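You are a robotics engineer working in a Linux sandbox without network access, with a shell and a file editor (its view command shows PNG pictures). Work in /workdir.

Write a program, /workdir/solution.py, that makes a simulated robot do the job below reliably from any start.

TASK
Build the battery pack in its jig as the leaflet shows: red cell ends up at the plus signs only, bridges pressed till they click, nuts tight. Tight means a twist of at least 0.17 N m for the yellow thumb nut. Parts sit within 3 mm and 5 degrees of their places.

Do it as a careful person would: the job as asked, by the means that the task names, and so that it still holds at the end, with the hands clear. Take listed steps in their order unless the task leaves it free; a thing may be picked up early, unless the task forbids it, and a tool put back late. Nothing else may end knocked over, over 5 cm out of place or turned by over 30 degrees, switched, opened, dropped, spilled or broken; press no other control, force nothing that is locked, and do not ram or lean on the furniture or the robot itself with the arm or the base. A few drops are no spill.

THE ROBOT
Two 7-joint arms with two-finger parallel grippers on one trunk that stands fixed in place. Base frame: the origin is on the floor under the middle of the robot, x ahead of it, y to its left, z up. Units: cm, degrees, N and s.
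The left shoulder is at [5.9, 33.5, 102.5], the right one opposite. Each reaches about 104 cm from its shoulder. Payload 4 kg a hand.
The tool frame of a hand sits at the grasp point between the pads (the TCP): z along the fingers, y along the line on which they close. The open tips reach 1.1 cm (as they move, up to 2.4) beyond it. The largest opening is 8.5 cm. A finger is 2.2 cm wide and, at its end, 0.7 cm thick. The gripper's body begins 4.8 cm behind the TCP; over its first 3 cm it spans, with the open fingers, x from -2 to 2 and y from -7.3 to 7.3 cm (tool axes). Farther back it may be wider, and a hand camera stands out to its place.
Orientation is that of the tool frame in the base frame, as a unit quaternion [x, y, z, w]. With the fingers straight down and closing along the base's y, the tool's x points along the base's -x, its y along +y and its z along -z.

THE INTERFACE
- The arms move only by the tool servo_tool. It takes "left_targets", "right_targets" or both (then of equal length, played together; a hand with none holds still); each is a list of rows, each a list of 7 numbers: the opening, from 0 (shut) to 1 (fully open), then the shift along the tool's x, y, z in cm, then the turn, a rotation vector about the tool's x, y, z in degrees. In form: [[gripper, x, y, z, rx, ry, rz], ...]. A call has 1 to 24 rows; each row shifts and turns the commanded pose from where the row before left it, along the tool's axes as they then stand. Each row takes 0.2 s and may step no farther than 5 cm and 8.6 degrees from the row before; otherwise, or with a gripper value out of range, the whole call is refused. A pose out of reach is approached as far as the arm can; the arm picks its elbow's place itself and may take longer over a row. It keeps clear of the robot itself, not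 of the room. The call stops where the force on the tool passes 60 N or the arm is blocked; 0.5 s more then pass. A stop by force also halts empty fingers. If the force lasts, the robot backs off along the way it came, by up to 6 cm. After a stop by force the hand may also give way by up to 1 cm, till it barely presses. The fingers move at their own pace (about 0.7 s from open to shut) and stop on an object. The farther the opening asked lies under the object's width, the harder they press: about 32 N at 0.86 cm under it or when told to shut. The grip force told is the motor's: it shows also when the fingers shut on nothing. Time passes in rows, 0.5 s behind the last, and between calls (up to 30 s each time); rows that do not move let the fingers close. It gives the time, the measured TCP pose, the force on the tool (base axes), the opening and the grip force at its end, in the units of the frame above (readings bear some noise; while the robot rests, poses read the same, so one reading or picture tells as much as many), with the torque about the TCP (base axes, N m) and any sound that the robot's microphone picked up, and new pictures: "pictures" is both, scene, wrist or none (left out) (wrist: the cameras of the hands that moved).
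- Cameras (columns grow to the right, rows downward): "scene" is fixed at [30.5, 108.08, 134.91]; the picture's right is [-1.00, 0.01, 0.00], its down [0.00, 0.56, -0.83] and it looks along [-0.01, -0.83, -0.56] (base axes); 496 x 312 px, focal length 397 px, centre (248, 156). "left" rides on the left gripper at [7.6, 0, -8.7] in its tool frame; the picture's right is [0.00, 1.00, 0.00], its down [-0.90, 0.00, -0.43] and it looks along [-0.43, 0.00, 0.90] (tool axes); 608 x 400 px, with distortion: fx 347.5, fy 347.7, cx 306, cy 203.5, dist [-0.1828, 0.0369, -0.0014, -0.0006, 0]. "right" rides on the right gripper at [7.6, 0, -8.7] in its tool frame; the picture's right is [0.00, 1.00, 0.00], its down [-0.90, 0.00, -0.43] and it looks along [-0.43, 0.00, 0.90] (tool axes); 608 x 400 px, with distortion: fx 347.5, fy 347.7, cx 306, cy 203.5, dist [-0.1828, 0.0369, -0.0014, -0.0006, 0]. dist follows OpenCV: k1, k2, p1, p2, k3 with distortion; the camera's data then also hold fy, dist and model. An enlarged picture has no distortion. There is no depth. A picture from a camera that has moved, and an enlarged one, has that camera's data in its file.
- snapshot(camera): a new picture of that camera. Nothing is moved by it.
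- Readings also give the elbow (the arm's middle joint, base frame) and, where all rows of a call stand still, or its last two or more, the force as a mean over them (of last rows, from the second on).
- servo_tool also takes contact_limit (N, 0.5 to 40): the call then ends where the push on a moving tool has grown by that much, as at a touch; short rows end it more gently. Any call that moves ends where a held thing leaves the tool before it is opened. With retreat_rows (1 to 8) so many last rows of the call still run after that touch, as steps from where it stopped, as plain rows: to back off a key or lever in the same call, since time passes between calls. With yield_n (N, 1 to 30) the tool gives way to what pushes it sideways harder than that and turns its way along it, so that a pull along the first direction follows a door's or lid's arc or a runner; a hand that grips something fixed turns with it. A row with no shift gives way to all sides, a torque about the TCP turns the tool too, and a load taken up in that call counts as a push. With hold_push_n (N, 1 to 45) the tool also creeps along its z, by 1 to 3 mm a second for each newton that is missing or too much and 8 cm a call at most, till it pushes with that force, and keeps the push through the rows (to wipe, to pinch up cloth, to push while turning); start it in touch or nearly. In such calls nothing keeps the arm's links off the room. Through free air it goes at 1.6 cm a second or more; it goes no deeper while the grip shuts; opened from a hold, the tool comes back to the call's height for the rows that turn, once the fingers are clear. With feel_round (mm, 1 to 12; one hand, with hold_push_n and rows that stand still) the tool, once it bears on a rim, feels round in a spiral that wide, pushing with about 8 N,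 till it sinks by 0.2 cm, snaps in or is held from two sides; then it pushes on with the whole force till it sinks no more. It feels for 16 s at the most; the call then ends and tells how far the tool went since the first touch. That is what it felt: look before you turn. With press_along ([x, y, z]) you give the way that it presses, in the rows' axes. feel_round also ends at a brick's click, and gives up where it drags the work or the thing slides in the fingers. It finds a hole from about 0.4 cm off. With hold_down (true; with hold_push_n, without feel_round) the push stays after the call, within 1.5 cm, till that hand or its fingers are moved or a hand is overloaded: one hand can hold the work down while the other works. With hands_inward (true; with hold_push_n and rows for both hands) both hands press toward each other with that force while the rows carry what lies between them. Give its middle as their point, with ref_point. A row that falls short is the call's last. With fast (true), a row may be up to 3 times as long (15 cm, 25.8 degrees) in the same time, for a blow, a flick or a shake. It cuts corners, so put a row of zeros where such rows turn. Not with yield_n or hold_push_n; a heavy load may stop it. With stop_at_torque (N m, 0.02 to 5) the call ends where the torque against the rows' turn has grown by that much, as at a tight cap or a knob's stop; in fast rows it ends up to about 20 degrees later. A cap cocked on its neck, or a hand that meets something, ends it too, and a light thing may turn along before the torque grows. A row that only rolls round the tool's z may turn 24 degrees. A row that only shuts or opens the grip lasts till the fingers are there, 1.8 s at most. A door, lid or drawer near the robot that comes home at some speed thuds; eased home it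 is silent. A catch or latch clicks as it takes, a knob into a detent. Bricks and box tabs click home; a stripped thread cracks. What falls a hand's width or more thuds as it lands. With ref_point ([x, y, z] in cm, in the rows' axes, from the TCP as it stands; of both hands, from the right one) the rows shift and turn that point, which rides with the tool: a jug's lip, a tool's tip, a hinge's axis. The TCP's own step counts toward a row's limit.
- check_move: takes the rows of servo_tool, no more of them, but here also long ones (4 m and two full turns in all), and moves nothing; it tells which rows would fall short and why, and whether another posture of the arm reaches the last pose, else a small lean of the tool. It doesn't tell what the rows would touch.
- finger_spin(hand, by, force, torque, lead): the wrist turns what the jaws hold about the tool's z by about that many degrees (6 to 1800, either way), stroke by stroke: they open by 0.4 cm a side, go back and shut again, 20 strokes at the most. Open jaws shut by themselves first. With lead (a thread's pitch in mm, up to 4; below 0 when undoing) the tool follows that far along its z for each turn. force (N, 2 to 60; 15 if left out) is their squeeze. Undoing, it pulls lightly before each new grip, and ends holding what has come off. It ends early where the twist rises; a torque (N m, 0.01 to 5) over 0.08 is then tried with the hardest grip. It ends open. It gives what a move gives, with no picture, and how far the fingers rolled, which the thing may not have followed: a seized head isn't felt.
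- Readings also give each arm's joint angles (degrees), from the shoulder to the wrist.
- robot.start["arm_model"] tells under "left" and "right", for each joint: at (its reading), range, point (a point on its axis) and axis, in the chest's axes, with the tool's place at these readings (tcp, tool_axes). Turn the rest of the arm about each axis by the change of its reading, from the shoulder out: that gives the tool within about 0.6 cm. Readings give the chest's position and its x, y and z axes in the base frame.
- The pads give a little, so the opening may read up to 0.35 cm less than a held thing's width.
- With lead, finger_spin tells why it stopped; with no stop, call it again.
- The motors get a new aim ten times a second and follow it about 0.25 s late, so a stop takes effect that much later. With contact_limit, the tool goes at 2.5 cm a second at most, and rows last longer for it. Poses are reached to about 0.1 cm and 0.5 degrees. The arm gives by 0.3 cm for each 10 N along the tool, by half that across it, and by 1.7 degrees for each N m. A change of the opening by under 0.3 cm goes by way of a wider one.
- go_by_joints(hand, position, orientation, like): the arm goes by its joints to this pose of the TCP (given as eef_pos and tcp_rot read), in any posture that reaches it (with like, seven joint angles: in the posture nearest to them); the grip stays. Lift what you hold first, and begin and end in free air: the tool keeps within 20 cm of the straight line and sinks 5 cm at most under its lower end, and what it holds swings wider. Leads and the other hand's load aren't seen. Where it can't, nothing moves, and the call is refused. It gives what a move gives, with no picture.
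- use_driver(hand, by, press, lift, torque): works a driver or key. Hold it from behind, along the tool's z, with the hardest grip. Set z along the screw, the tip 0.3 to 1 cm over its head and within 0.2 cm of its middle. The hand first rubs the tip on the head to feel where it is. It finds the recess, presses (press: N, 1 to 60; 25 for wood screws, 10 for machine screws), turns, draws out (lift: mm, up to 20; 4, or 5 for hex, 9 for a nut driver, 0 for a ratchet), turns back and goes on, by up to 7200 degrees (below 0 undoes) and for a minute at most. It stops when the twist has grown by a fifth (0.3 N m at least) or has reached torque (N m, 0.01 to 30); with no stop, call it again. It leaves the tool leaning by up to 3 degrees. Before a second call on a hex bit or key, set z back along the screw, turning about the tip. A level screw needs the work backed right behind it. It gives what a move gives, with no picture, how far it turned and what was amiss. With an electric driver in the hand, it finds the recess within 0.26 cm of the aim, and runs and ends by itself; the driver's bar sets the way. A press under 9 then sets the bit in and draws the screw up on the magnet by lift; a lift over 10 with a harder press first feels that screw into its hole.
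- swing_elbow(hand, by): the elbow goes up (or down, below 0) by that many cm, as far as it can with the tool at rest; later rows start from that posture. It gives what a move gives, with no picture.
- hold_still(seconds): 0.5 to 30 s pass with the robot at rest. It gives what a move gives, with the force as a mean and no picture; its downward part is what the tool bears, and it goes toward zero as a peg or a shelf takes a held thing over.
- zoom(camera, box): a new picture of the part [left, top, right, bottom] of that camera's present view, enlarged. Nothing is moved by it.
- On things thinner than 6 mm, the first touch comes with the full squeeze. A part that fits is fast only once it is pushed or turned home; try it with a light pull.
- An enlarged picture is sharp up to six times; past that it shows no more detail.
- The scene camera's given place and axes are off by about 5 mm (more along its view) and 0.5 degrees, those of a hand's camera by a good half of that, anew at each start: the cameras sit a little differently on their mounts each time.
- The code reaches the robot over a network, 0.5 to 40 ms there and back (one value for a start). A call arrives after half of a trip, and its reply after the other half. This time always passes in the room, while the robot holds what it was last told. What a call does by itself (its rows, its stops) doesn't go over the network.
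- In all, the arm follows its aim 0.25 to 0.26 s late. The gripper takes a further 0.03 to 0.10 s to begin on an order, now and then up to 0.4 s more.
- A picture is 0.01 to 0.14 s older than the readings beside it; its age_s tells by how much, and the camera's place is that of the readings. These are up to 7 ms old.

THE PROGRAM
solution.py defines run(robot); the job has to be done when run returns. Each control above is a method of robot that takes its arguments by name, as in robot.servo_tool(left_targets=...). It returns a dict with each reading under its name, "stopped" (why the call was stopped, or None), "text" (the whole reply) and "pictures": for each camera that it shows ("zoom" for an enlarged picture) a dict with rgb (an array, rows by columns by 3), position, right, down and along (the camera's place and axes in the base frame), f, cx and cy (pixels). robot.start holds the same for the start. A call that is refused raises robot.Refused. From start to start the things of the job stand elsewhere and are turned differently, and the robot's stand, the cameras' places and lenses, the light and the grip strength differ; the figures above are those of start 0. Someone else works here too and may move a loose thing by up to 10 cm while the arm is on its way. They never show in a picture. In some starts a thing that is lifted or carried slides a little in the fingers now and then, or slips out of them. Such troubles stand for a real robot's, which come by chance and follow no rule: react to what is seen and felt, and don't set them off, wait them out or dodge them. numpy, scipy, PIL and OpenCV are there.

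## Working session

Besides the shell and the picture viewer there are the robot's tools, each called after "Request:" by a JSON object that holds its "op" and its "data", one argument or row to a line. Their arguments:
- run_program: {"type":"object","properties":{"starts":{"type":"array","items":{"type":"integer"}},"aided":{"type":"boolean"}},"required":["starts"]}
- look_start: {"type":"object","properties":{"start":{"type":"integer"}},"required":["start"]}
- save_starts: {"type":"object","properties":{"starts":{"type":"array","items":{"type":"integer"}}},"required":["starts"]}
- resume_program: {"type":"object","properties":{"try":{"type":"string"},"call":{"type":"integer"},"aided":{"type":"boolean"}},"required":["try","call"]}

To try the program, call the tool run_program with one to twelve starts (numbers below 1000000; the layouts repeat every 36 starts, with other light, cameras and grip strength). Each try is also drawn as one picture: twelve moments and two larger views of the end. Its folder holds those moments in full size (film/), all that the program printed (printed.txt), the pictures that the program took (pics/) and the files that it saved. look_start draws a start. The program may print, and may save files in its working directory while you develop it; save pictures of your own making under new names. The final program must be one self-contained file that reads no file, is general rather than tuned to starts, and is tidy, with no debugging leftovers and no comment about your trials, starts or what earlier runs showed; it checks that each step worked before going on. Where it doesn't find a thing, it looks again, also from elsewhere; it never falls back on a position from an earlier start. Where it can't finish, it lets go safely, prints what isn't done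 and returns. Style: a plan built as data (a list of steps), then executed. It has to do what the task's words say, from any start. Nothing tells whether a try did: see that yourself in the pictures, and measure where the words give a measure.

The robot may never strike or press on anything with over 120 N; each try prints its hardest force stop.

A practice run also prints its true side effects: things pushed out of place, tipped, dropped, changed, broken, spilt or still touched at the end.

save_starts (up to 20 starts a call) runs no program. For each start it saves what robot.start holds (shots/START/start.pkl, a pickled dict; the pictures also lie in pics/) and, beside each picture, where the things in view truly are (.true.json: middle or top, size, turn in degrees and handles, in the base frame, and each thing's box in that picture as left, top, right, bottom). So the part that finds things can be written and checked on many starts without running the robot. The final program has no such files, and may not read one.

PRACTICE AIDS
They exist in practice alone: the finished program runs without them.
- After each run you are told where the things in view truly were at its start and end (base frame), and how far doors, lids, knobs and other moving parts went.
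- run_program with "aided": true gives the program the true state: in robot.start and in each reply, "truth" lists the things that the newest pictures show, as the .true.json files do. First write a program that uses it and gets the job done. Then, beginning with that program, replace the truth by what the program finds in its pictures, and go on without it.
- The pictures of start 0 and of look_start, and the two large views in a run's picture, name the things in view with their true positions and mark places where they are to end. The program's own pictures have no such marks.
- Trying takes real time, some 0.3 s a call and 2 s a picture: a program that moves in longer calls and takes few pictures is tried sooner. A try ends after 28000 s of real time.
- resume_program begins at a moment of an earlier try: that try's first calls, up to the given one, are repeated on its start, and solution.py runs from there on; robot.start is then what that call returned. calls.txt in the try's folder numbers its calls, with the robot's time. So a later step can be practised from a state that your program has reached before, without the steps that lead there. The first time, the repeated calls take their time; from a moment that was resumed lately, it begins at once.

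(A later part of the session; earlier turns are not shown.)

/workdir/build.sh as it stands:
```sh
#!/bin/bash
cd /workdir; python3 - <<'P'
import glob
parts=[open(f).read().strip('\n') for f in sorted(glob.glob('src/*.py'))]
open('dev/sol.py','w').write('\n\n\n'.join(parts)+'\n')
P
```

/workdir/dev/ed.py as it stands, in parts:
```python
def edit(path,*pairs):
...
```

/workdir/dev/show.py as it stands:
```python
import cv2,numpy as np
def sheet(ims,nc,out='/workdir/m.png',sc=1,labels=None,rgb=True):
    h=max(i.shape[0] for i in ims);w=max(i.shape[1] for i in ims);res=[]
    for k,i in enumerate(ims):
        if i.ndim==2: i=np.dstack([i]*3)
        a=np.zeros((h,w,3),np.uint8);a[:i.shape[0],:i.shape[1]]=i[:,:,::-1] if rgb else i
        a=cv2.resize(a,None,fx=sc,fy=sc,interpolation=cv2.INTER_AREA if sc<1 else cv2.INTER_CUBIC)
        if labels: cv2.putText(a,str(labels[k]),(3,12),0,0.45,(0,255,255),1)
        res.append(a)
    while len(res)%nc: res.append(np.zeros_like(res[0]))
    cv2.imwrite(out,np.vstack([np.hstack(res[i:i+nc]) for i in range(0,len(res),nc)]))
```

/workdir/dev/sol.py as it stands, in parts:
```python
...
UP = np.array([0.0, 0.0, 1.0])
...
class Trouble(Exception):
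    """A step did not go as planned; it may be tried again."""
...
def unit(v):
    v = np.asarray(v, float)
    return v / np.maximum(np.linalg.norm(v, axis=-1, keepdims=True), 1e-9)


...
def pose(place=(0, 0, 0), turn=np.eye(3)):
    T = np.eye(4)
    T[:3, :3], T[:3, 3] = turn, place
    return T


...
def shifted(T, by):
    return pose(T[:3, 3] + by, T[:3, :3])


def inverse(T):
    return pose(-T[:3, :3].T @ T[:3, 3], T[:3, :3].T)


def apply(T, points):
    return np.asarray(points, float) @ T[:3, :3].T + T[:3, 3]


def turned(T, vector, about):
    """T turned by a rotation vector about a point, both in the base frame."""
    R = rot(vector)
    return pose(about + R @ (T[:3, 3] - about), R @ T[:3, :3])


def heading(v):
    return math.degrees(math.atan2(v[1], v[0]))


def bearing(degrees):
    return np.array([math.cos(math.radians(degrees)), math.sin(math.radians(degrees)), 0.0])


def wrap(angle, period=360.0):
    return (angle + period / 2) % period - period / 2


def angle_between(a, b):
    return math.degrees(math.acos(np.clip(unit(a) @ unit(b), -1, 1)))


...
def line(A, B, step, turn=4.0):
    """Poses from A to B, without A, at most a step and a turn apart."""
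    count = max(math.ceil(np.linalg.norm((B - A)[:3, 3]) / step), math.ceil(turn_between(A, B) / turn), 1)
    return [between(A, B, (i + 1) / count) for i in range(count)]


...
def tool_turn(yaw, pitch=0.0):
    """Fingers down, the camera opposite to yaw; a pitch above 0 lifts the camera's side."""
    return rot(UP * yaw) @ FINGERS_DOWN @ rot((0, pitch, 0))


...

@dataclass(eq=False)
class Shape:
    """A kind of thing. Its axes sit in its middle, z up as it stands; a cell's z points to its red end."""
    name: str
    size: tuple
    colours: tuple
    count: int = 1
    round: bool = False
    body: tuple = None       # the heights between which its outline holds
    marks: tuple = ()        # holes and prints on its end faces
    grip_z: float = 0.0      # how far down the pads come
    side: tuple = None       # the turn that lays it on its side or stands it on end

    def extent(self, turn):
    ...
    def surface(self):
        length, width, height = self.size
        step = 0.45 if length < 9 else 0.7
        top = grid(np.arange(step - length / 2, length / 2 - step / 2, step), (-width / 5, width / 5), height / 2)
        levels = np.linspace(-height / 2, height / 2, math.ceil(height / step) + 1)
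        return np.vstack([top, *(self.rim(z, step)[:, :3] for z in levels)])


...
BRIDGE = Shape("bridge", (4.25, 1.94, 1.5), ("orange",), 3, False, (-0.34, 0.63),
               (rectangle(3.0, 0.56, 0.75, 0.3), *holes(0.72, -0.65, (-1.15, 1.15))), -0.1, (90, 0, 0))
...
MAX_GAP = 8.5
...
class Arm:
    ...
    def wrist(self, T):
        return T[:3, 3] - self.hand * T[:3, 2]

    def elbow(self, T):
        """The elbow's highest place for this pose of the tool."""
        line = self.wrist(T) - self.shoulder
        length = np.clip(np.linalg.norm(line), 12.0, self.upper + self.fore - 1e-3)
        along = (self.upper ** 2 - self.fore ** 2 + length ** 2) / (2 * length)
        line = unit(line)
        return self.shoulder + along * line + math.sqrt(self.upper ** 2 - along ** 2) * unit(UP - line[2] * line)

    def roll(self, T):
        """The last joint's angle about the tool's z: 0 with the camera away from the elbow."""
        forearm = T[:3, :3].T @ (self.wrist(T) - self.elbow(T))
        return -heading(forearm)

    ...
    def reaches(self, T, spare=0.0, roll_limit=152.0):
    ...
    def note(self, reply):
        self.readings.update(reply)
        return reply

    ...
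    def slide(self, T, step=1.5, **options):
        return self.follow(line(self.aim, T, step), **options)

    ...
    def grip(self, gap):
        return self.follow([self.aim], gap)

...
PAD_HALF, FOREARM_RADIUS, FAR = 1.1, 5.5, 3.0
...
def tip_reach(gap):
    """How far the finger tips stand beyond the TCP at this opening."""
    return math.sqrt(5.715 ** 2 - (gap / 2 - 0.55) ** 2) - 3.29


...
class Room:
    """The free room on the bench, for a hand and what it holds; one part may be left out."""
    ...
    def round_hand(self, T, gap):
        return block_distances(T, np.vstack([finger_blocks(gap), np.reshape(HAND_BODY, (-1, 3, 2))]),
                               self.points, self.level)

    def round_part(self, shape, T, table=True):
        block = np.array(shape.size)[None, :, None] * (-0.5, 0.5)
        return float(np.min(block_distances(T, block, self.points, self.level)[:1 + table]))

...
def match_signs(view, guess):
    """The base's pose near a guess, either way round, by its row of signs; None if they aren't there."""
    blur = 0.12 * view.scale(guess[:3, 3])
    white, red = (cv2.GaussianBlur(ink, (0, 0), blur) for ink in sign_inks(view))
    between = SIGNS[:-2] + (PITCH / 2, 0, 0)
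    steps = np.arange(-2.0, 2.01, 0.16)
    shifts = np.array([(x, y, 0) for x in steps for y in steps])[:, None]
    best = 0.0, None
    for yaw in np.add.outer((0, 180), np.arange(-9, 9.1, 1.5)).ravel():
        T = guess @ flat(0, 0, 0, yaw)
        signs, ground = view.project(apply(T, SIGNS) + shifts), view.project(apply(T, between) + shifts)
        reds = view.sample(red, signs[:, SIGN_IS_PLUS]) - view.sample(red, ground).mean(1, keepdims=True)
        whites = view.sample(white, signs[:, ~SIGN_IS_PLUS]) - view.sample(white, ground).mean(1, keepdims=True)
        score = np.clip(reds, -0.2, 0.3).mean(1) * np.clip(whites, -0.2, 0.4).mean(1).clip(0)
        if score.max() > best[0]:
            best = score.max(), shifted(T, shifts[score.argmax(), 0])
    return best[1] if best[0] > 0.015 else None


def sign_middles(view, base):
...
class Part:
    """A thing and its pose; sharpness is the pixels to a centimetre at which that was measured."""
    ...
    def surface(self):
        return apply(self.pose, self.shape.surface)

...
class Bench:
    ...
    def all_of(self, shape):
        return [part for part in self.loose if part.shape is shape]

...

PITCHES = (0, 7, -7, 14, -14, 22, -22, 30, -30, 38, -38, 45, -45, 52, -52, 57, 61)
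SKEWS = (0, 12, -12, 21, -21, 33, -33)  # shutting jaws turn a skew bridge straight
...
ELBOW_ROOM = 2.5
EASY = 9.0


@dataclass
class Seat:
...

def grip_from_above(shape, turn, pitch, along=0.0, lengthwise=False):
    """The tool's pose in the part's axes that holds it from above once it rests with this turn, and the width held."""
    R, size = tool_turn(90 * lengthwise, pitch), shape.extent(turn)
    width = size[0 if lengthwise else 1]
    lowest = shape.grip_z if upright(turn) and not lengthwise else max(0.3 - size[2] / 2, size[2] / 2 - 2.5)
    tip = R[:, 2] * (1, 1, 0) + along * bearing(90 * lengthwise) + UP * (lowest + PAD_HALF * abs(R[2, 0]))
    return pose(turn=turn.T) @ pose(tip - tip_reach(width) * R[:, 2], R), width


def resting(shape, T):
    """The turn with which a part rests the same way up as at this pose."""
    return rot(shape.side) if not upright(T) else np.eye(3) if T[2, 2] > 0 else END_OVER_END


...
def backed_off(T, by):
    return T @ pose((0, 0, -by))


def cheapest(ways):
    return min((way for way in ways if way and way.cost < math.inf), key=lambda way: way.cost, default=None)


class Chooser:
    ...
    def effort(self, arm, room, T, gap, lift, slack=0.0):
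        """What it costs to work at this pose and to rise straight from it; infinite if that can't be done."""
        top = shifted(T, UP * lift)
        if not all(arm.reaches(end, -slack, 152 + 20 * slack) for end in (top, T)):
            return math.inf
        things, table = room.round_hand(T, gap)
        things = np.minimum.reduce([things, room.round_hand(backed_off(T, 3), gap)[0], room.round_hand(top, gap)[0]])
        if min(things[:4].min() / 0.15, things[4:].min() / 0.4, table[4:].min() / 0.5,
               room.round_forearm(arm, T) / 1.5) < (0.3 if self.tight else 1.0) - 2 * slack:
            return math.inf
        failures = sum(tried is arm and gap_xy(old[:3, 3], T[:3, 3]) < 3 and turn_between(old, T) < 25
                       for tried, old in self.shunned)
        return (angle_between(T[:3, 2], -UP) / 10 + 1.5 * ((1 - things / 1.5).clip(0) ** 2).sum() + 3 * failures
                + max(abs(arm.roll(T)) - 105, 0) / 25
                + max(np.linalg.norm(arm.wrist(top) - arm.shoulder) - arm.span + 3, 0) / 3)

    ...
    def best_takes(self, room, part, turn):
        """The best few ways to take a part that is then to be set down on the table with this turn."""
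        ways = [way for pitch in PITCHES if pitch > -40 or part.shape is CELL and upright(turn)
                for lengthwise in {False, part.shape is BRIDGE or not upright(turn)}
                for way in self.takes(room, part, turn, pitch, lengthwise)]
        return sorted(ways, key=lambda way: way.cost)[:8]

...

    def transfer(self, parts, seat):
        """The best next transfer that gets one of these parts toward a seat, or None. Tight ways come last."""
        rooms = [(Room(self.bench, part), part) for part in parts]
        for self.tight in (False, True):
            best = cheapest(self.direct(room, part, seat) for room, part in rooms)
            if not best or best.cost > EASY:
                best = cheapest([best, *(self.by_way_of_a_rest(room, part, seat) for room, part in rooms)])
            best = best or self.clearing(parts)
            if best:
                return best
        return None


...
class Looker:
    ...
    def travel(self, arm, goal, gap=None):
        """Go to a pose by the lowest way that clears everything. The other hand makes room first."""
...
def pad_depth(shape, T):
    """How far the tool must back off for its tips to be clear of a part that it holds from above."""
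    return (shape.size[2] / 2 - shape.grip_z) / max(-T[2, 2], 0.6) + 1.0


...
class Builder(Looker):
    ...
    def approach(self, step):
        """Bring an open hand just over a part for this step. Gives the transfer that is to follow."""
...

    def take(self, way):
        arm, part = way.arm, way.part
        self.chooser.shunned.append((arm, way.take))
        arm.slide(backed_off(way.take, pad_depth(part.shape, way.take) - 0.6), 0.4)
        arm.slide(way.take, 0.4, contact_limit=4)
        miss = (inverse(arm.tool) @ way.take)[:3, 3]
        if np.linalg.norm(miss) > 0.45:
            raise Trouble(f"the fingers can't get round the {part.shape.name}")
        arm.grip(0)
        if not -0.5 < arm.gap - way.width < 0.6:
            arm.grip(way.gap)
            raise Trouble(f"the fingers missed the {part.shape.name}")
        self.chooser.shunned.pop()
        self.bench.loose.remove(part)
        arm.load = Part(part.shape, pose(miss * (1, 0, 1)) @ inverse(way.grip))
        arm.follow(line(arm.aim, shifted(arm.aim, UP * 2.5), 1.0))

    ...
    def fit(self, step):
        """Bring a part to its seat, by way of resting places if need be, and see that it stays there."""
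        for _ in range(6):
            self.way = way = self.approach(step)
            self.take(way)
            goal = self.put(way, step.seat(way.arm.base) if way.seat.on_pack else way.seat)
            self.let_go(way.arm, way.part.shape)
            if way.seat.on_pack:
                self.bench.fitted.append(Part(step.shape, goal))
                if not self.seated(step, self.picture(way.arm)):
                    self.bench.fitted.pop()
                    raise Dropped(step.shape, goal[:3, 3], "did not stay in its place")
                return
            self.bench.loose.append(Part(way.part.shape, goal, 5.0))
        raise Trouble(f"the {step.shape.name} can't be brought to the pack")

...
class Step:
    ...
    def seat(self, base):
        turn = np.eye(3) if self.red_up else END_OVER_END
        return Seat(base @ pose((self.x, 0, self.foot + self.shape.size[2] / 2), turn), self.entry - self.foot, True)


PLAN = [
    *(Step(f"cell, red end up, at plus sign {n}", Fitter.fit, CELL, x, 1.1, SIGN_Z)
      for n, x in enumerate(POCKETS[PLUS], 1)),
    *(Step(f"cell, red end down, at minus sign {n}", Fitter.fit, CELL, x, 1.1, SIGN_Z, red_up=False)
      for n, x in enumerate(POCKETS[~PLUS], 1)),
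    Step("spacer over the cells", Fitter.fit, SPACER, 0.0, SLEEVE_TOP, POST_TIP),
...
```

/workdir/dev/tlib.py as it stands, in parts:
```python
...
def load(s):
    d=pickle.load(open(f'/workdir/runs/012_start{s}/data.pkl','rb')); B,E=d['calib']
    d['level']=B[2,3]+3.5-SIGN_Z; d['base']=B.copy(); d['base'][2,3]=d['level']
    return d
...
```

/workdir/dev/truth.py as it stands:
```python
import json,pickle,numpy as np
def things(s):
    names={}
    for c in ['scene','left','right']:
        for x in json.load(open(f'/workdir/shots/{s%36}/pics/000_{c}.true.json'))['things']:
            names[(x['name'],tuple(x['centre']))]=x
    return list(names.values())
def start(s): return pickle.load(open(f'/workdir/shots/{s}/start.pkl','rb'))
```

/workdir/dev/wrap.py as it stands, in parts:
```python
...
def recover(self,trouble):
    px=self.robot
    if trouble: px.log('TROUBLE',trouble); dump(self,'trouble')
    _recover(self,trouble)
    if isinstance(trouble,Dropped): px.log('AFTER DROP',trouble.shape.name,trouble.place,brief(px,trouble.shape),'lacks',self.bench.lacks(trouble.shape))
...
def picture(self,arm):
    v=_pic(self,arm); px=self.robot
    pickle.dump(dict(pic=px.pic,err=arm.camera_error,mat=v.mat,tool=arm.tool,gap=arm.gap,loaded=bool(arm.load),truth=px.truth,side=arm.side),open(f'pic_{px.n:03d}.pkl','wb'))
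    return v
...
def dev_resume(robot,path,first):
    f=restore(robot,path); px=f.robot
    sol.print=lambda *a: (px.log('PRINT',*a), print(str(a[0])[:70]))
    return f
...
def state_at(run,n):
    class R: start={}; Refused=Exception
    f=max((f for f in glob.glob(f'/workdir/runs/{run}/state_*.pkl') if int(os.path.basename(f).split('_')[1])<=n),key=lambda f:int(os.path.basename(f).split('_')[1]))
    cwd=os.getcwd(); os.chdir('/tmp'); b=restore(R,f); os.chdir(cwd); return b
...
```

```bash
cd /workdir && cp -r src /tmp/src_before_push && (python3 dev/plantest.py $(seq 0 17) > /tmp/pt_a0.txt & python3 dev/plantest.py $(seq 18 35) > /tmp/pt_a1.txt; wait); cat /tmp/pt_a0.txt /tmp/pt_a1.txt; cat dev/ed.py; cat src/85_nuts.py
```

```text
0 6 cL cL cL14 cL cL cL sL7 bL bL bL hL nL nL
1 14 cR cL cL cR7 cL cL sR bL14 bL7>len bR bL38>(15) bR hR nR7 nR
2 23 cR cR cR cR cR cR sR bR bL bR>len bL hR nR nR
3 6 cL cL cL cL cL cL sL bL bL14 bL14 hL nL nR
4 21 cR7 cL cL cR7 cL cL sR bL14>len bR bR22> bR bL38>len(13) bR hR nR7 nR
5 15 cR cL cL cR7 cL cL sR bR14 bL14>len bL bL61>len(22) bR hR nR7 nR
6 9 cR cR cR cR cL cL sL bL7 bL7 bL38>(13) bR hR nR nR
7 7 cL cL cL cL cL cL sL bL bL bL hR nR nR
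8 43 cR7 cR7 cR14 cR14 cR14 cL> cR sR bR30>(11) bR bL57>(16) bR bL38>(17) bR hR nR7 nR
9 6 cL cL7 cL7 cL cL cL sR7 bL bL bL hL nL nL
10 6 cL cL cL14 cL cL cL sL7 bL bL bL hL nL nL
11 7 cL cL cL cL cL cL sL bL bL bL hL nL nR
12 7 cR cL cL cL cL cL sL bL bR7 bL22>len bL hL nL nR
13 9 cL cL cL cL cL cL sL bR7 bL14 bL30>len(15) bL hL nL nR
14 7 cR cR cR cR cR cL sR bR bL bR7 hR nR nR
15 9 cR cR cR cR cR cR sR bL bL bR hL nR nR
16 12 cR cR cL cL cL cL sL bL bL14 bL14>len bL hL nL nR
17 7 cR cL cL cL cL cL sL bL bL bL14 hL nL nR
18 9 cL cL cL cL cL cL sL bL bL bL30>(10) bL hL nL nR
19 9 cR cR cL cL cL cL sL bL bL14 bL22>len(9) bL hR nR nR
20 18 cR cR cL cL cL cL sL bL bL>len bL bL22>len bL hL nL nR
21 8 cL cL cL14 cL cL cL sL bL bL bL22>(9) bL hL nL nL
22 9 cL cL cL cL cL cL sL bL bR14 bL22>len(9) bL hL nL nR
23 8 cL cL cL cL cL cL sL bL bL14 bL30>len(10) bL hR nL nR
24 12 cL cL cL cL cL cL sL bL bL14>len bL bL22>len(9) bL hL nL nR
25 14 cL cL cL cL cL cL sL bL7 bL38>len(14) bL bL45>(14) bR hL nL7 nR
26 7 cL cL cL cL cL cL sL bL bL bL hL nR nR
27 6 cL cL cL cL cL cL sL bL bL bR hR nR nR
28 15 cR cR cL cL cL cL sL bL bL7>len bL bL38>len(12) bL hR nL nR
29 13 cR cR cL cR cL cL sR bL bL14>len bL bL30>len(12) bL hR nR nR
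30 10 cL cL cL cL cL cL sR bL bL bR22> bL hL nL nR
31 17 cL cL cL22> cL cL cL cL sL bL bL7 bL14>len bL hL nL7 nR
32 10 cL cL cL cL cL cL sL bL bL7 bL22>len(10) bL hL7 nL nL
33 12 cL cL cL cL cL cL sL bL bL22>len bL bL30>len(10) bL hR7 nL nL
34 6 cR cR cL cL cL cL sL bL bR bL7 hL nR nL
35 11 cR cR cL cL cL cL sL bL bL7>len bL bL22>len bL hL nL nR
def edit(path,*pairs):
    path='/workdir/src/'+path+'.py' if '/' not in path else path
    s=open(path).read()
    for a,b in pairs:
        if isinstance(a,tuple):
            i=s.index(a[0]); j=s.index(a[1],i) if a[1] else len(s); s=s[:i]+b+s[j:]
        else:
            assert s.count(a)==1,(path,a,s.count(a)); s=s.replace(a,b)
    open(path,'w').write(s)

# ---------------------------------------------------------------- running the nuts down

STROKE_STEP, LIGHT_GRIP = 11.0, 1.9
NUT_HOME, THREAD_TURNS, THREAD_PITCH = 9.8, 6.0, 0.1
SEATING_TWIST, PROVING_TWIST, FINAL_TURN = 0.1, 0.24, 12.0


class Fitter(Builder):
    """Also screws the thumb nuts down."""

    def __init__(self, robot):
        super().__init__(robot)
        self.turns = {}

    def stroke_round(self, nut):
        """The arm and the poses of the longest stroke round a nut, with no more lean than it takes."""
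        room, strokes = Room(self.bench, nut), []
        for arm, pitch in itertools.product(self.arms, (0, 8, 15, 22, 30, 38, 45)):
            grip, width = grip_from_above(NUT, np.eye(3), pitch)
            yaws = heading(arm.shoulder - nut.place) + STROKE_STEP * np.arange(12, -13, -1)
            poses = [flat(*nut.place, yaw) @ grip for yaw in yaws]
            for fits, run in itertools.groupby(
                    poses, lambda T: self.chooser.effort(arm, room, T, width + OPEN_BY, 2.0) < math.inf):
                run = list(run)
                if fits and len(run) > 3:
                    strokes.append((len(run) - pitch / 4 - 3 * arm.way_to(run[0]), arm, run))
        if not strokes:
            raise Trouble("no hand can turn the nut")
        return max(strokes, key=lambda stroke: stroke[0])[1:]

    def turn(self, arm, nut, degrees, row, **options):
        """Turn the hand clockwise round the nut. Gives the degrees turned, and whether the twist stopped it."""
        start, count = arm.aim, math.ceil(abs(degrees) / row)
        angles = degrees * np.arange(1, count + 1) / count
        if start[2, 2] < -0.998:
            poses = [start @ flat(0, 0, 0, angle) for angle in angles]
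        else:
            poses = [turned(start, -UP * angle, nut.place) for angle in angles]
        stopped = arm.follow(poses, **options)["stopped"]
        if stopped and "torque grew" not in stopped:
            raise Trouble(f"the hand was stopped while it turned the nut: {stopped}")
        return min(zip(angles, poses), key=lambda step: turn_between(step[1], arm.tool))[0], bool(stopped)

    def pinch(self, arm, nut, at, gap):
        """Open, go back round the nut to the start of the stroke, and take hold again."""
        arm.grip(NUT.size[0] + OPEN_BY)
        self.turn(arm, nut, (heading(arm.aim[:3, 1]) - heading(at[:3, 1]) - 30) % 360 - 330, ROLL_DEG)
        arm.slide(at)
        arm.grip(gap)
        if abs(arm.gap - NUT.size[0]) > 0.25:
            raise Trouble("the nut is not between the fingers")

    def screw_down(self, step):
        """Set a nut on its post and run it down with a light grip; once it resists, tighten it with the full one."""
        seat = step.seat(self.bench.base).pose
        nut = next((part for part in self.bench.fitted
                    if part.shape is NUT and gap_xy(part.place, seat[:3, 3]) < 1), None)
        if nut in self.turns and not self.seated(step):
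            self.bench.fitted.remove(nut)
            raise Dropped(NUT, nut.place, "has come off its post")
        if nut is None:
            self.fit(replace(step, foot=NUT_HOME + THREAD_TURNS * THREAD_PITCH))
            nut = self.bench.fitted[-1]
        nut.pose = seat
        made, resists = self.turns.setdefault(nut, [0.0]), False
        arm, stroke = self.stroke_round(nut)
        start, span = stroke[0], STROKE_STEP * (len(stroke) - 1)
        self.travel(arm, arm.within_reach(shifted(start, UP * 4)), NUT.size[0] + OPEN_BY)
        if arm.slide(start, 0.5, contact_limit=4)["stopped"]:
            raise Trouble("the fingers can't get round the nut")
        for _ in range(math.ceil(2 * THREAD_TURNS * 360 / span) + 4):
            self.pinch(arm, nut, start, 0 if resists else LIGHT_GRIP)
            if resists:
                twist = PROVING_TWIST - np.clip(arm.read("torque")[2], -0.12, 0.06)
                degrees, tight = self.turn(arm, nut, min(span - FINAL_TURN, 60), 2.5, stop_at_torque=twist)
                if tight and made[0] < THREAD_TURNS - 1.5:
                    raise Trouble("the nut binds before it is down")
                if tight:
                    self.turn(arm, nut, FINAL_TURN, 2.0)
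                    return self.let_go(arm, NUT)
                resists = False
            else:
                arm.slide(shifted(arm.aim, -UP * THREAD_PITCH))
                degrees, resists = self.turn(arm, nut, span, ROLL_DEG, stop_at_torque=SEATING_TWIST)
                resists |= made[0] + degrees / 360 > THREAD_TURNS + 0.3
            made[0] += degrees / 360
        raise Trouble("the nut turns without getting tight")
```

```bash
cd /workdir && cat > /tmp/e.py <<'E'
import sys; sys.path.insert(0,'dev')
from ed import edit
edit('60_choose',
("45, -45, 52, -52, 57, 61)","45, -45, 52, -52, 57, 61, 65)"),
("EASY = 9.0\n","EASY = 9.0\nSHOVE_BY, STAND_OFF = 4.0, 0.4\nSHOVING_FACES = ((MAX_GAP, MAX_GAP / 2), (0.0, -1.35))  # the opening, and where the finger's face then is\n"),
("def grip_from_above(",'''@dataclass
class Shove:
    """A way to push a part aside with one finger: where the tool begins, its shift, and where the part should end."""
    cost: float
    arm: Arm
    part: Part
    take: np.ndarray
    gap: float
    shift: np.ndarray
    goal: np.ndarray


def grip_from_above('''),
("things = np.minimum.reduce([things, room.round_hand(backed_off(T, 3), gap)[0], room.round_hand(top, gap)[0]])",
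 "for above in (top, backed_off(T, 3), backed_off(T, 6)):\n            things = np.minimum(things, room.round_hand(above, gap)[0])"),
("    def transfer(self, parts, seat):",'''    def shove(self, room, part, toward):
        """The best way to push a part off toward a heading, if it can be taken after that; or None."""
        ahead, outline, crowd = bearing(toward), part.surface() - part.place, Room(self.bench)
        squaring = wrap(toward - heading(part.pose[:3, np.abs(part.pose[2, :3]).argmin()]), 90)
        goal = shifted(turned(part.pose, UP * squaring, part.place), SHOVE_BY * ahead)
        if any(room.round_part(part.shape, T, False) < 0.1 for T in line(part.pose, goal, 1.0, 15)):
            return None
        rear, ways = (outline @ ahead)[np.abs(outline @ bearing(toward + 90)) < 2].min() - STAND_OFF, []
        for arm, side, pitch, (gap, face) in itertools.product(self.arms, (90, -90), PITCHES, SHOVING_FACES):
            R = tool_turn(toward + side, pitch)
            tip = (part.place + R[:, 2] + (rear + face) * ahead) * (1, 1, 0) + UP * PAD_HALF * abs(R[2, 0])
            T = pose(tip + UP * (room.level + 0.3) - tip_reach(gap) * R[:, 2], R)
            cost = (self.effort(arm, crowd, T, gap, 2.5) + abs(squaring) * max(part.shape.size) / 60
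                    + self.effort(arm, room, shifted(T, SHOVE_BY * ahead), gap, 2.5))
            ways.append(Shove(cost, arm, part, T, gap, SHOVE_BY * ahead, goal))
        first = cheapest(ways)
        second = first and cheapest(self.best_takes(room, Part(part.shape, goal), resting(part.shape, goal)))
        return second and replace(first, cost=first.cost + second.cost)

    def transfer(self, parts, seat):'''),
('''"""The best next transfer that gets one of these parts toward a seat, or None. Tight ways come last."""''',
 '''"""The best next way to get one of these parts toward a seat, or None. Tight ways and shoves come last."""'''),
('''                return best
        return None
''','''                return best
        return cheapest(self.shove(room, part, toward) for room, part in rooms for toward in range(0, 360, 8))
'''))
edit('80_building',
('''    def take(self, way):
        arm, part = way.arm, way.part
        self.chooser.shunned.append((arm, way.take))
        arm.slide(backed_off(way.take, pad_depth(part.shape, way.take) - 0.6), 0.4)
        arm.slide(way.take, 0.4, contact_limit=4)
        miss = (inverse(arm.tool) @ way.take)[:3, 3]
        if np.linalg.norm(miss) > 0.45:
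            raise Trouble(f"the fingers can't get round the {part.shape.name}")
        arm.grip(0)
''','''    def close_in(self, way):
        """Lower the fingers beside the part. Gives what is left of their way, in the tool's axes."""
        arm, shape = way.arm, way.part.shape
        self.chooser.shunned.append((arm, way.take))
        arm.slide(backed_off(way.take, pad_depth(shape, way.take) - 0.6), 0.4)
        arm.slide(way.take, 0.4, contact_limit=4)
        miss = (inverse(arm.tool) @ way.take)[:3, 3]
        if np.linalg.norm(miss) > 0.45:
            raise Trouble(f"the fingers can't get round the {shape.name}")
        return miss

    def shove(self, way):
        arm, part = way.arm, way.part
        self.close_in(way)
        stuck = arm.slide(shifted(way.take, way.shift), 0.5, contact_limit=6)["stopped"]
        arm.slide(shifted(arm.aim, -STAND_OFF * unit(way.shift)))
        arm.slide(backed_off(arm.aim, pad_depth(part.shape, way.take)), 1.0)
        if stuck:
            raise Trouble(f"the {part.shape.name} won't slide")
        part.pose, part.sharpness = way.goal, 3.0

    def take(self, way):
        arm, part = way.arm, way.part
        miss = self.close_in(way)
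        arm.grip(0)
'''),
('''            self.way = way = self.approach(step)
''','''            self.way = way = self.approach(step)
            if isinstance(way, Shove):
                self.shove(way)
                continue
'''))
E
python3 /tmp/e.py && ./build.sh && cat > /tmp/a.py <<'E'
import sys; sys.path.insert(0,'/workdir/dev')
from wrap import *
for run,n in (('034_start157',281),('034_start169',257)):
    f=state_at(run,n); b=f.bench; p=b.all_of(BRIDGE)[0]; room=Room(b,p); c=f.chooser
    t0=time.time(); w=c.transfer([p],PLAN[9].seat(b.base)); print(run,type(w),time.time()-t0)
    for toward in range(0,360,8):
        w=c.shove(room,p,toward)
        if w: print(toward,w.arm.side,'cost %.1f'%w.cost,'pitch %.0f'%angle_between(w.take[:3,2],-UP),w.gap,Room(b).round_hand(w.take,w.gap)[0],'d %.1f'%np.linalg.norm(w.arm.wrist(w.take)-w.arm.shoulder))
E
python3 /tmp/a.py
```

```text
034_start157 <class 'NoneType'> 2.4124979972839355
034_start169 <class 'NoneType'> 0.9337596893310547
```

```bash
cd /workdir && cat > /tmp/a.py <<'E'
import sys; sys.path.insert(0,'/workdir/dev')
from wrap import *
for run,n in (('034_start157',281),('034_start169',257)):
    f=state_at(run,n); b=f.bench; part=b.all_of(BRIDGE)[0]; room=Room(b,part); c=f.chooser; c.tight=True; arm=f.arms[1]; crowd=Room(b)
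    print(run)
    for toward in range(40,104,8):
        ahead, outline = bearing(toward), part.surface() - part.place
        rear=(outline @ ahead)[np.abs(outline @ bearing(toward + 90)) < 2].min() - STAND_OFF
        for pitch in (52,57,61,65):
            gap,face=8.5,4.25
            R = tool_turn(toward + 90, pitch)
            tip = (part.place + R[:, 2] + (rear + face) * ahead) * (1, 1, 0) + UP * PAD_HALF * abs(R[2, 0])
            T = pose(tip + UP * (room.level + 0.3) - tip_reach(gap) * R[:, 2], R)
            E=shifted(T,4*ahead)
            d=np.linalg.norm(arm.wrist(T)-arm.shoulder)
            if d>74.5: continue
            th=[crowd.round_hand(backed_off(T,k),gap)[0] for k in (0,3,6)]; tb=crowd.round_hand(T,gap)[1]
            print(toward,pitch,'d %.1f %.1f'%(d,np.linalg.norm(arm.wrist(E)-arm.shoulder)),arm.reaches(T),arm.reaches(E),['%.1f@%d'%(t.min(),t.argmin()) for t in th],'table %.1f'%tb[4:].min(),'bend %.0f roll %.0f'%(angle_between(arm.wrist(T)-arm.elbow(T),T[:3,2]),arm.roll(T)))
E
python3 /tmp/a.py
```

```text
034_start157
40 65 d 74.5 76.8 False False ['-1.0@8', '-0.1@4', '0.4@2'] table 0.5 bend 37 roll 74
48 57 d 73.6 75.3 False False ['-1.4@8', '-0.6@6', '-0.5@2'] table 1.8 bend 34 roll 47
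48 61 d 72.9 74.6 True False ['-1.4@8', '-0.6@6', '-0.5@2'] table 1.2 bend 25 roll 70
48 65 d 72.3 74.1 True False ['-1.4@8', '-0.6@6', '-0.5@2'] table 0.5 bend 23 roll 90
56 52 d 73.5 74.5 False False ['-1.2@8', '-0.9@6', '-0.2@4'] table 2.1 bend 32 roll 26
56 57 d 72.2 73.3 True False ['-1.2@8', '-0.9@6', '-0.2@4'] table 1.8 bend 18 roll 47
56 61 d 71.4 72.5 True True ['-1.3@8', '-0.9@6', '-0.2@4'] table 1.2 bend 13 roll 76
56 65 d 70.8 71.9 True True ['-1.3@8', '-0.9@6', '-0.1@4'] table 0.5 bend 13 roll 111
64 52 d 72.8 73.1 True False ['-1.0@8', '-0.9@6', '-0.7@4'] table 2.1 bend 23 roll 7
64 57 d 71.5 71.8 True True ['-1.0@8', '-0.9@6', '-0.8@4'] table 1.8 bend 10 roll 16
64 61 d 70.6 71.0 False False ['-1.1@8', '-1.0@6', '-0.8@4'] table 1.2 bend 3 roll 71
64 65 d 70.0 70.4 False False ['-1.1@8', '-1.0@6', '-0.7@4'] table 0.5 bend 7 roll 158
72 52 d 72.7 72.2 True True ['-0.9@8', '-0.9@8', '-0.6@6'] table 2.1 bend 23 roll -19
72 57 d 71.4 71.0 True True ['-0.8@8', '-0.9@8', '-0.5@4'] table 1.8 bend 12 roll -39
72 61 d 70.6 70.1 False False ['-1.0@8', '-1.2@8', '-0.5@4'] table 1.2 bend 7 roll -86
72 65 d 70.0 69.5 True False ['-0.9@8', '-1.2@8', '-0.8@15'] table 0.5 bend 10 roll -135
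80 52 d 73.2 72.1 False True ['-0.9@8', '-1.2@10', '-0.8@6'] table 2.1 bend 31 roll -37
80 57 d 72.0 70.8 True True ['-0.8@8', '-1.2@8', '-0.8@6'] table 1.8 bend 21 roll -59
80 61 d 71.3 70.1 True True ['-0.8@8', '-1.4@8', '-0.8@6'] table 1.2 bend 17 roll -84
80 65 d 70.7 69.5 True True ['-0.8@11', '-1.4@8', '-0.8@15'] table 0.5 bend 18 roll -109
88 52 d 74.4 72.6 False True ['-1.2@11', '-1.3@10', '-0.9@8'] table 2.1 bend 41 roll -47
88 57 d 73.3 71.4 False True ['-1.2@11', '-1.6@10', '-1.0@8'] table 1.8 bend 34 roll -60
88 61 d 72.6 70.7 True True ['-1.2@11', '-1.7@10', '-1.1@8'] table 1.2 bend 29 roll -78
88 65 d 72.1 70.2 True True ['-1.2@11', '-1.5@10', '-1.1@8'] table 0.5 bend 28 roll -94
96 65 d 74.1 71.6 False True ['-2.1@11', '-1.5@10', '-1.5@8'] table 0.5 bend 41 roll -77
034_start169
64 57 d 74.5 75.4 False False ['-1.0@8', '-0.4@4', '-0.7@2'] table 1.8 bend 27 roll 25
64 61 d 73.7 74.6 False False ['-1.0@8', '-0.4@4', '-0.7@2'] table 1.2 bend 22 roll 31
64 65 d 73.0 73.9 False False ['-1.0@8', '-0.4@4', '-0.5@2'] table 0.5 bend 13 roll 60
72 57 d 73.8 73.9 False False ['-1.4@8', '-0.7@6', '-0.2@4'] table 1.8 bend 25 roll 1
72 61 d 72.9 73.1 False False ['-1.5@8', '-0.8@6', '-0.4@2'] table 1.2 bend 12 roll 2
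72 65 d 72.3 72.4 False False ['-1.5@8', '-1.4@15', '-1.4@15'] table 0.5 bend 2 roll 10
80 57 d 73.8 73.2 False False ['-1.3@8', '-1.0@6', '-0.7@4'] table 1.8 bend 27 roll -24
80 61 d 73.0 72.4 False True ['-1.2@8', '-1.0@6', '-0.5@4'] table 1.2 bend 16 roll -42
80 65 d 72.4 71.7 True False ['-1.5@15', '-1.5@15', '-1.5@15'] table 0.5 bend 10 roll -78
88 61 d 73.8 72.4 False True ['-1.3@10', '-1.1@8', '-1.0@6'] table 1.2 bend 28 roll -50
88 65 d 73.3 71.9 False True ['-1.3@10', '-1.1@8', '-1.0@6'] table 0.5 bend 22 roll -71
```

```bash
cd /workdir && python3 - <<'E'
import sys; sys.path.insert(0,'dev')
import truth
for t in truth.things(13):
    if t['name'] not in('purple cell',): print({k:v for k,v in t.items() if k!='box'})
E
grep -n "LEAFLET\|def board" src/41_spot.py; ls runs/034_start157/state*; cat dev/solution_dev.py
```

```text
{'name': 'cell spacer', 'centre': [33.8, -6.8, 74.7], 'size': [18.0, 4.0, 1.0], 'yaw': 129.0, 'tilt': 0, 'foot_top_z': [74.2, 75.2]}
{'name': 'pack hood', 'centre': [49.3, 0.1, 75.1], 'size': [18.0, 4.0, 1.8], 'yaw': 42.0, 'tilt': 0, 'foot_top_z': [74.2, 76.0]}
{'name': 'link bridge', 'centre': [74.2, -1.1, 74.9], 'size': [4.3, 2.0, 1.5], 'yaw': 7.0, 'tilt': 0, 'foot_top_z': [74.2, 75.7]}
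{'name': 'link bridge', 'centre': [78.0, 8.5, 74.9], 'size': [4.3, 2.0, 1.5], 'yaw': -147.0, 'tilt': 0, 'foot_top_z': [74.2, 75.7]}
{'name': 'link bridge', 'centre': [87.6, 0.2, 74.9], 'size': [4.3, 2.0, 1.5], 'yaw': -100.0, 'tilt': 0, 'foot_top_z': [74.2, 75.7]}
{'name': 'yellow thumb nut', 'centre': [49.4, -16.4, 74.9], 'size': [2.3, 2.3, 1.4], 'yaw': 112.0, 'tilt': 0, 'foot_top_z': [74.2, 75.6]}
{'name': 'yellow thumb nut', 'centre': [50.2, -23.2, 74.9], 'size': [2.3, 2.3, 1.4], 'yaw': 34.0, 'tilt': 0, 'foot_top_z': [74.2, 75.6]}
{'name': 'pack base', 'centre': [61.5, -2.8, 79.9], 'size': [18.0, 4.0, 10.3], 'yaw': -135.0, 'tilt': 0, 'foot_top_z': [74.8, 85.1]}
{'name': 'leaflet', 'centre': [75.4, -24.5, 87.5], 'size': [42.0, 19.3, 26.5], 'yaw': -138.0, 'tilt': 0, 'foot_top_z': [74.2, 100.7]}
67:LEAFLET_SLANT = rot((63, 0, 0))
70:def board(across, up):
72:    return grid(across, up, 0) @ LEAFLET_SLANT.T
75:LEAFLET_REST = Rest(None, np.eye(3), 0.0, 1.5, np.arange(0, 360, 4.0), [
runs/034_start157/state_0_stepprepare.pkl
runs/034_start157/state_113_step2.pkl
runs/034_start157/state_133_step3.pkl
runs/034_start157/state_153_step4.pkl
runs/034_start157/state_173_step5.pkl
runs/034_start157/state_194_step6.pkl
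runs/034_start157/state_215_step7.pkl
runs/034_start157/state_236_step8.pkl
runs/034_start157/state_257_step9.pkl
runs/034_start157/state_267_trouble.pkl
runs/034_start157/state_280_trouble.pkl
runs/034_start157/state_288_trouble.pkl
runs/034_start157/state_296_trouble.pkl
runs/034_start157/state_304_trouble.pkl
runs/034_start157/state_312_trouble.pkl
runs/034_start157/state_320_trouble.pkl
runs/034_start157/state_328_stepwithdraw.pkl
runs/034_start157/state_43_step0.pkl
runs/034_start157/state_64_step1.pkl
runs/034_start157/state_75_trouble.pkl
import sys; sys.path.insert(0,'/workdir/dev')
from wrap import dev_run as run
```

View /workdir/runs/034_start157/film.png

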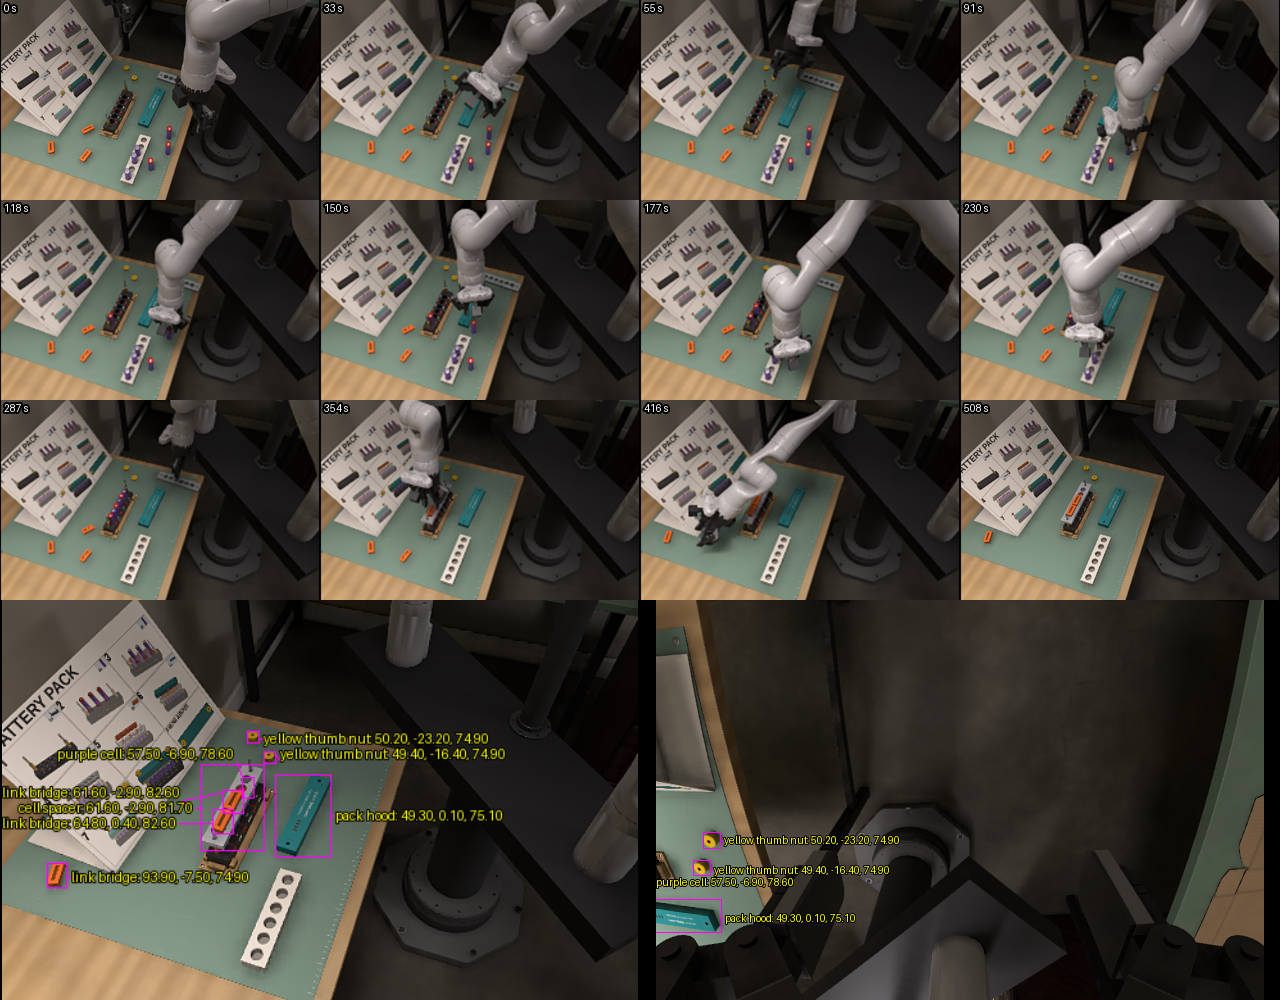

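```bash
cd /workdir && cat > solution.py <<'E'
import sys; sys.path.insert(0,'/workdir/dev')
from wrap import *
def run(robot):
    f=dev_resume(robot,'/workdir/runs/034_start157/state_280_trouble.pkl',9); px=f.robot
    for a in f.arms: a.note(robot.start)
    arm=f.arms[1]; L=f.bench.leaflet
    f.recover(None)
    tip=apply(L,(-18.5,-1.5,1.6)); out=heading(tip-arm.shoulder)
    R=tool_turn(out+180-8,50); T=pose(tip-tip_reach(0)*R[:,2],R)
    print(arm.reaches(T),Room(f.bench).round_hand(T,0))
    f.travel(arm,backed_off(T,6),0.0)
    arm.slide(T,1.0,contact_limit=4)
    for k in range(4):
        r=arm.slide(shifted(T,L[:3,1]*2*(k+1)),0.4,contact_limit=5)
        print(r['stopped'],r['left_ft_force'],apply(inverse(L),apply(arm.tool,(0,0,2.4))))
        f.picture(arm)
        if r['stopped']: break
    arm.slide(backed_off(arm.aim,8),2.0)
    f.picture(arm)
    f.travel(arm,arm.park)
E
```

```text
(no output)
```

Request:
{"op": "resume_program", "data": {
  "try": "034_start157",
  "call": 280,
  "aided": true
}}

```text
start 157: the program ran to its end; ended at 454 s after 13 calls; force stops 0; side effects: none; picture: runs/035_start157/film.png
truly, at the start (base frame, cm): purple cell middle [52.7, 19.5, 77.4], turned -72.0 degrees; purple cell middle [68.2, 22.3, 77.8], turned -135.0 degrees; purple cell middle [60.3, 22.0, 77.4], turned -153.0 degrees; purple cell middle [64.3, 18.3, 77.8], turned -135.0 degrees; purple cell middle [49.6, 14.4, 77.4], turned 4.0 degrees; purple cell middle [62.3, 16.3, 77.8], turned -135.0 degrees; cell spacer middle [33.8, -6.8, 74.7], turned 129.0 degrees; pack hood middle [49.3, 0.1, 75.1], turned 42.0 degrees; link bridge middle [74.2, -1.1, 74.9], turned 7.0 degrees; link bridge middle [78.0, 8.5, 74.9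], turned -147.0 degrees; link bridge middle [87.6, 0.2, 74.9], turned -100.0 degrees; yellow thumb nut middle [49.4, -16.4, 74.9], turned 112.0 degrees; yellow thumb nut middle [50.2, -23.2, 74.9], turned 34.0 degrees; leaflet middle [75.4, -24.5, 87.5], turned -138.0 degrees; pack base middle [61.5, -2.8, 79.9], turned -135.0 degrees
truly, at the end (base frame, cm): purple cell middle [57.5, -6.9, 78.5], turned -165.0 degrees; cell spacer middle [61.5, -2.8, 81.7], turned -135.0 degrees; pack hood middle [49.3, 0.1, 75.1], turned 42.0 degrees; link bridge middle [64.8, 0.4, 82.6], turned 45.0 degrees; link bridge middle [61.5, -2.8, 82.6], turned -135.0 degrees; link bridge middle [93.9, -7.5, 74.9], turned -116.0 degrees; yellow thumb nut middle [49.4, -16.4, 74.9], turned 112.0 degrees; yellow thumb nut middle [50.2, -23.2, 74.9], turned 34.0 degrees
True (array([ 1.72,  1.98,  2.49,  2.7 ,  3.  ,  3.  ,  3.  ,  3.  ,  3.  ,  3.  ,  3.  , -0.95, -0.09,  3.  ,  3.  ,  1.1 ]), array([ 0.77,  0.77,  1.28,  1.28,  2.67,  2.67,  3.61,  3.61,  4.9 ,  4.9 ,  4.7 ,  6.22,  4.43, 11.33, 15.25, 10.71]))
stopped in row 3 (left hand): the force on the tool changed by as much as was asked; the commanded pose now lies on the row's line, as far along as the tool got [-0.1, 0.2, 1.9] [-17.6   -4.97   5.11]
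```

```bash
cd /workdir && cat > solution.py <<'E'
import sys; sys.path.insert(0,'/workdir/dev')
from wrap import *
def run(robot):
    f=dev_resume(robot,'/workdir/runs/034_start157/state_280_trouble.pkl',9); px=f.robot
    for a in f.arms: a.note(robot.start)
    arm=f.arms[1]; L=f.bench.leaflet; room=Room(f.bench)
    f.recover(None)
    tip=apply(L,(-19,-1.8,1.6)); out=heading(tip-arm.shoulder); best=[]
    for d in range(-40,20,5):
      for p in (38,45,52,57):
        R=tool_turn(out+180+d,p); T=pose(tip-tip_reach(0)*R[:,2],R)
        c=f.chooser.effort(arm,room,T,0,2.5)
        if arm.reaches(shifted(T,L[:3,1]*6)): best.append((c,d,p,T))
    c,d,p,T=min(best,key=lambda x:x[0]); print(c,d,p)
    if c==math.inf: return
    f.travel(arm,backed_off(T,6),0.0)
    print(arm.slide(T,1.0,contact_limit=4)['stopped'])
    for k in range(4):
        r=arm.slide(shifted(T,L[:3,1]*1.5*(k+1)),0.4,contact_limit=5)
        print(bool(r['stopped']),r['left_ft_force'],apply(inverse(L),apply(arm.tool,(0,0,2.4))))
        f.picture(arm)
        if r['stopped']: break
    arm.slide(backed_off(arm.aim,8),2.0)
    f.travel(arm,arm.park)
    print([t for t in robot.snapshot(camera='scene')['truth'] if t['name']=='leaflet'])
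E
```

```text
(no output)
```

Request:
{"op": "resume_program", "data": {
  "try": "034_start157",
  "call": 280,
  "aided": true
}}

```text
start 157: the program ran to its end; ended at 461 s after 19 calls; force stops 0; side effects: none; picture: runs/036_start157/film.png
truly, at the start (base frame, cm): purple cell middle [52.7, 19.5, 77.4], turned -72.0 degrees; purple cell middle [68.2, 22.3, 77.8], turned -135.0 degrees; purple cell middle [60.3, 22.0, 77.4], turned -153.0 degrees; purple cell middle [64.3, 18.3, 77.8], turned -135.0 degrees; purple cell middle [49.6, 14.4, 77.4], turned 4.0 degrees; purple cell middle [62.3, 16.3, 77.8], turned -135.0 degrees; cell spacer middle [33.8, -6.8, 74.7], turned 129.0 degrees; pack hood middle [49.3, 0.1, 75.1], turned 42.0 degrees; link bridge middle [74.2, -1.1, 74.9], turned 7.0 degrees; link bridge middle [78.0, 8.5, 74.9], turned -147.0 degrees; link bridge middle [87.6, 0.2, 74.9], turned -100.0 degrees; yellow thumb nut middle [49.4, -16.4, 74.9], turned 112.0 degrees; yellow thumb nut middle [50.2, -23.2, 74.9], turned 34.0 degrees; leaflet middle [75.4, -24.5, 87.5], turned -138.0 degrees; pack base middle [61.5, -2.8, 79.9], turned -135.0 degrees
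truly, at the end (base frame, cm): purple cell middle [57.5, -6.9, 78.6], turned -165.0 degrees; cell spacer middle [61.6, -2.9, 81.7], turned -135.0 degrees; pack hood middle [49.3, 0.1, 75.1], turned 42.0 degrees; link bridge middle [64.8, 0.4, 82.6], turned 45.0 degrees; link bridge middle [61.6, -2.9, 82.6], turned -135.0 degrees; link bridge middle [93.9, -7.5, 74.9], turned -116.0 degrees; yellow thumb nut middle [49.4, -16.4, 74.9], turned 112.0 degrees; yellow thumb nut middle [50.2, -23.2, 74.9], turned 34.0 degrees
3.7999999999999994 -30 38
None
False [0.8, 0.0, -0.5] [-19.04  -0.31   1.72]
False [-0.2, 0.4, 2.0] [-19.05   1.18   1.71]
False [-0.4, 1.3, 3.0] [-18.86   2.61   1.66]
False [-0.8, 2.0, 2.0] [-18.86   4.19   1.73]
[]
```

```bash
cd /workdir && cat > /tmp/a.py <<'E'
import sys,glob; sys.path.insert(0,'/workdir/dev')
from wrap import *
from show import sheet
ims=[];lab=[]
for f in sorted(glob.glob('runs/036_start157/pic_*.pkl')):
    d=pickle.load(open(f,'rb')); ims.append(d['pic']['rgb']); lab.append(f[-7:-4]); print([(t['centre'],t['yaw'],t['tilt']) for t in d['truth'] or [] if t['name']=='leaflet'])
fs=sorted(glob.glob('runs/036_start157/film/*')); print(fs)
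for f in (fs[0],fs[11]): ims.append(cv2.imread(f)[:,:,::-1]); lab.append(f[-10:])
sheet(ims,3,labels=lab)
E
python3 /tmp/a.py
```

```text
[([75.4, -24.5, 87.5], -138.0, 0)]
[([75.7, -25.0, 87.5], -140.0, 0)]
[([75.9, -25.8, 87.5], -142.0, 0)]
[([76.2, -26.6, 87.5], -144.0, 0)]
['runs/036_start157/film/00_435s.png', 'runs/036_start157/film/01_435s.png', 'runs/036_start157/film/02_461s.png', 'runs/036_start157/film/03_461s.png', 'runs/036_start157/film/04_461s.png', 'runs/036_start157/film/05_461s.png', 'runs/036_start157/film/06_461s.png', 'runs/036_start157/film/07_461s.png', 'runs/036_start157/film/08_461s.png', 'runs/036_start157/film/09_461s.png', 'runs/036_start157/film/10_461s.png', 'runs/036_start157/film/11_461s.png']
```

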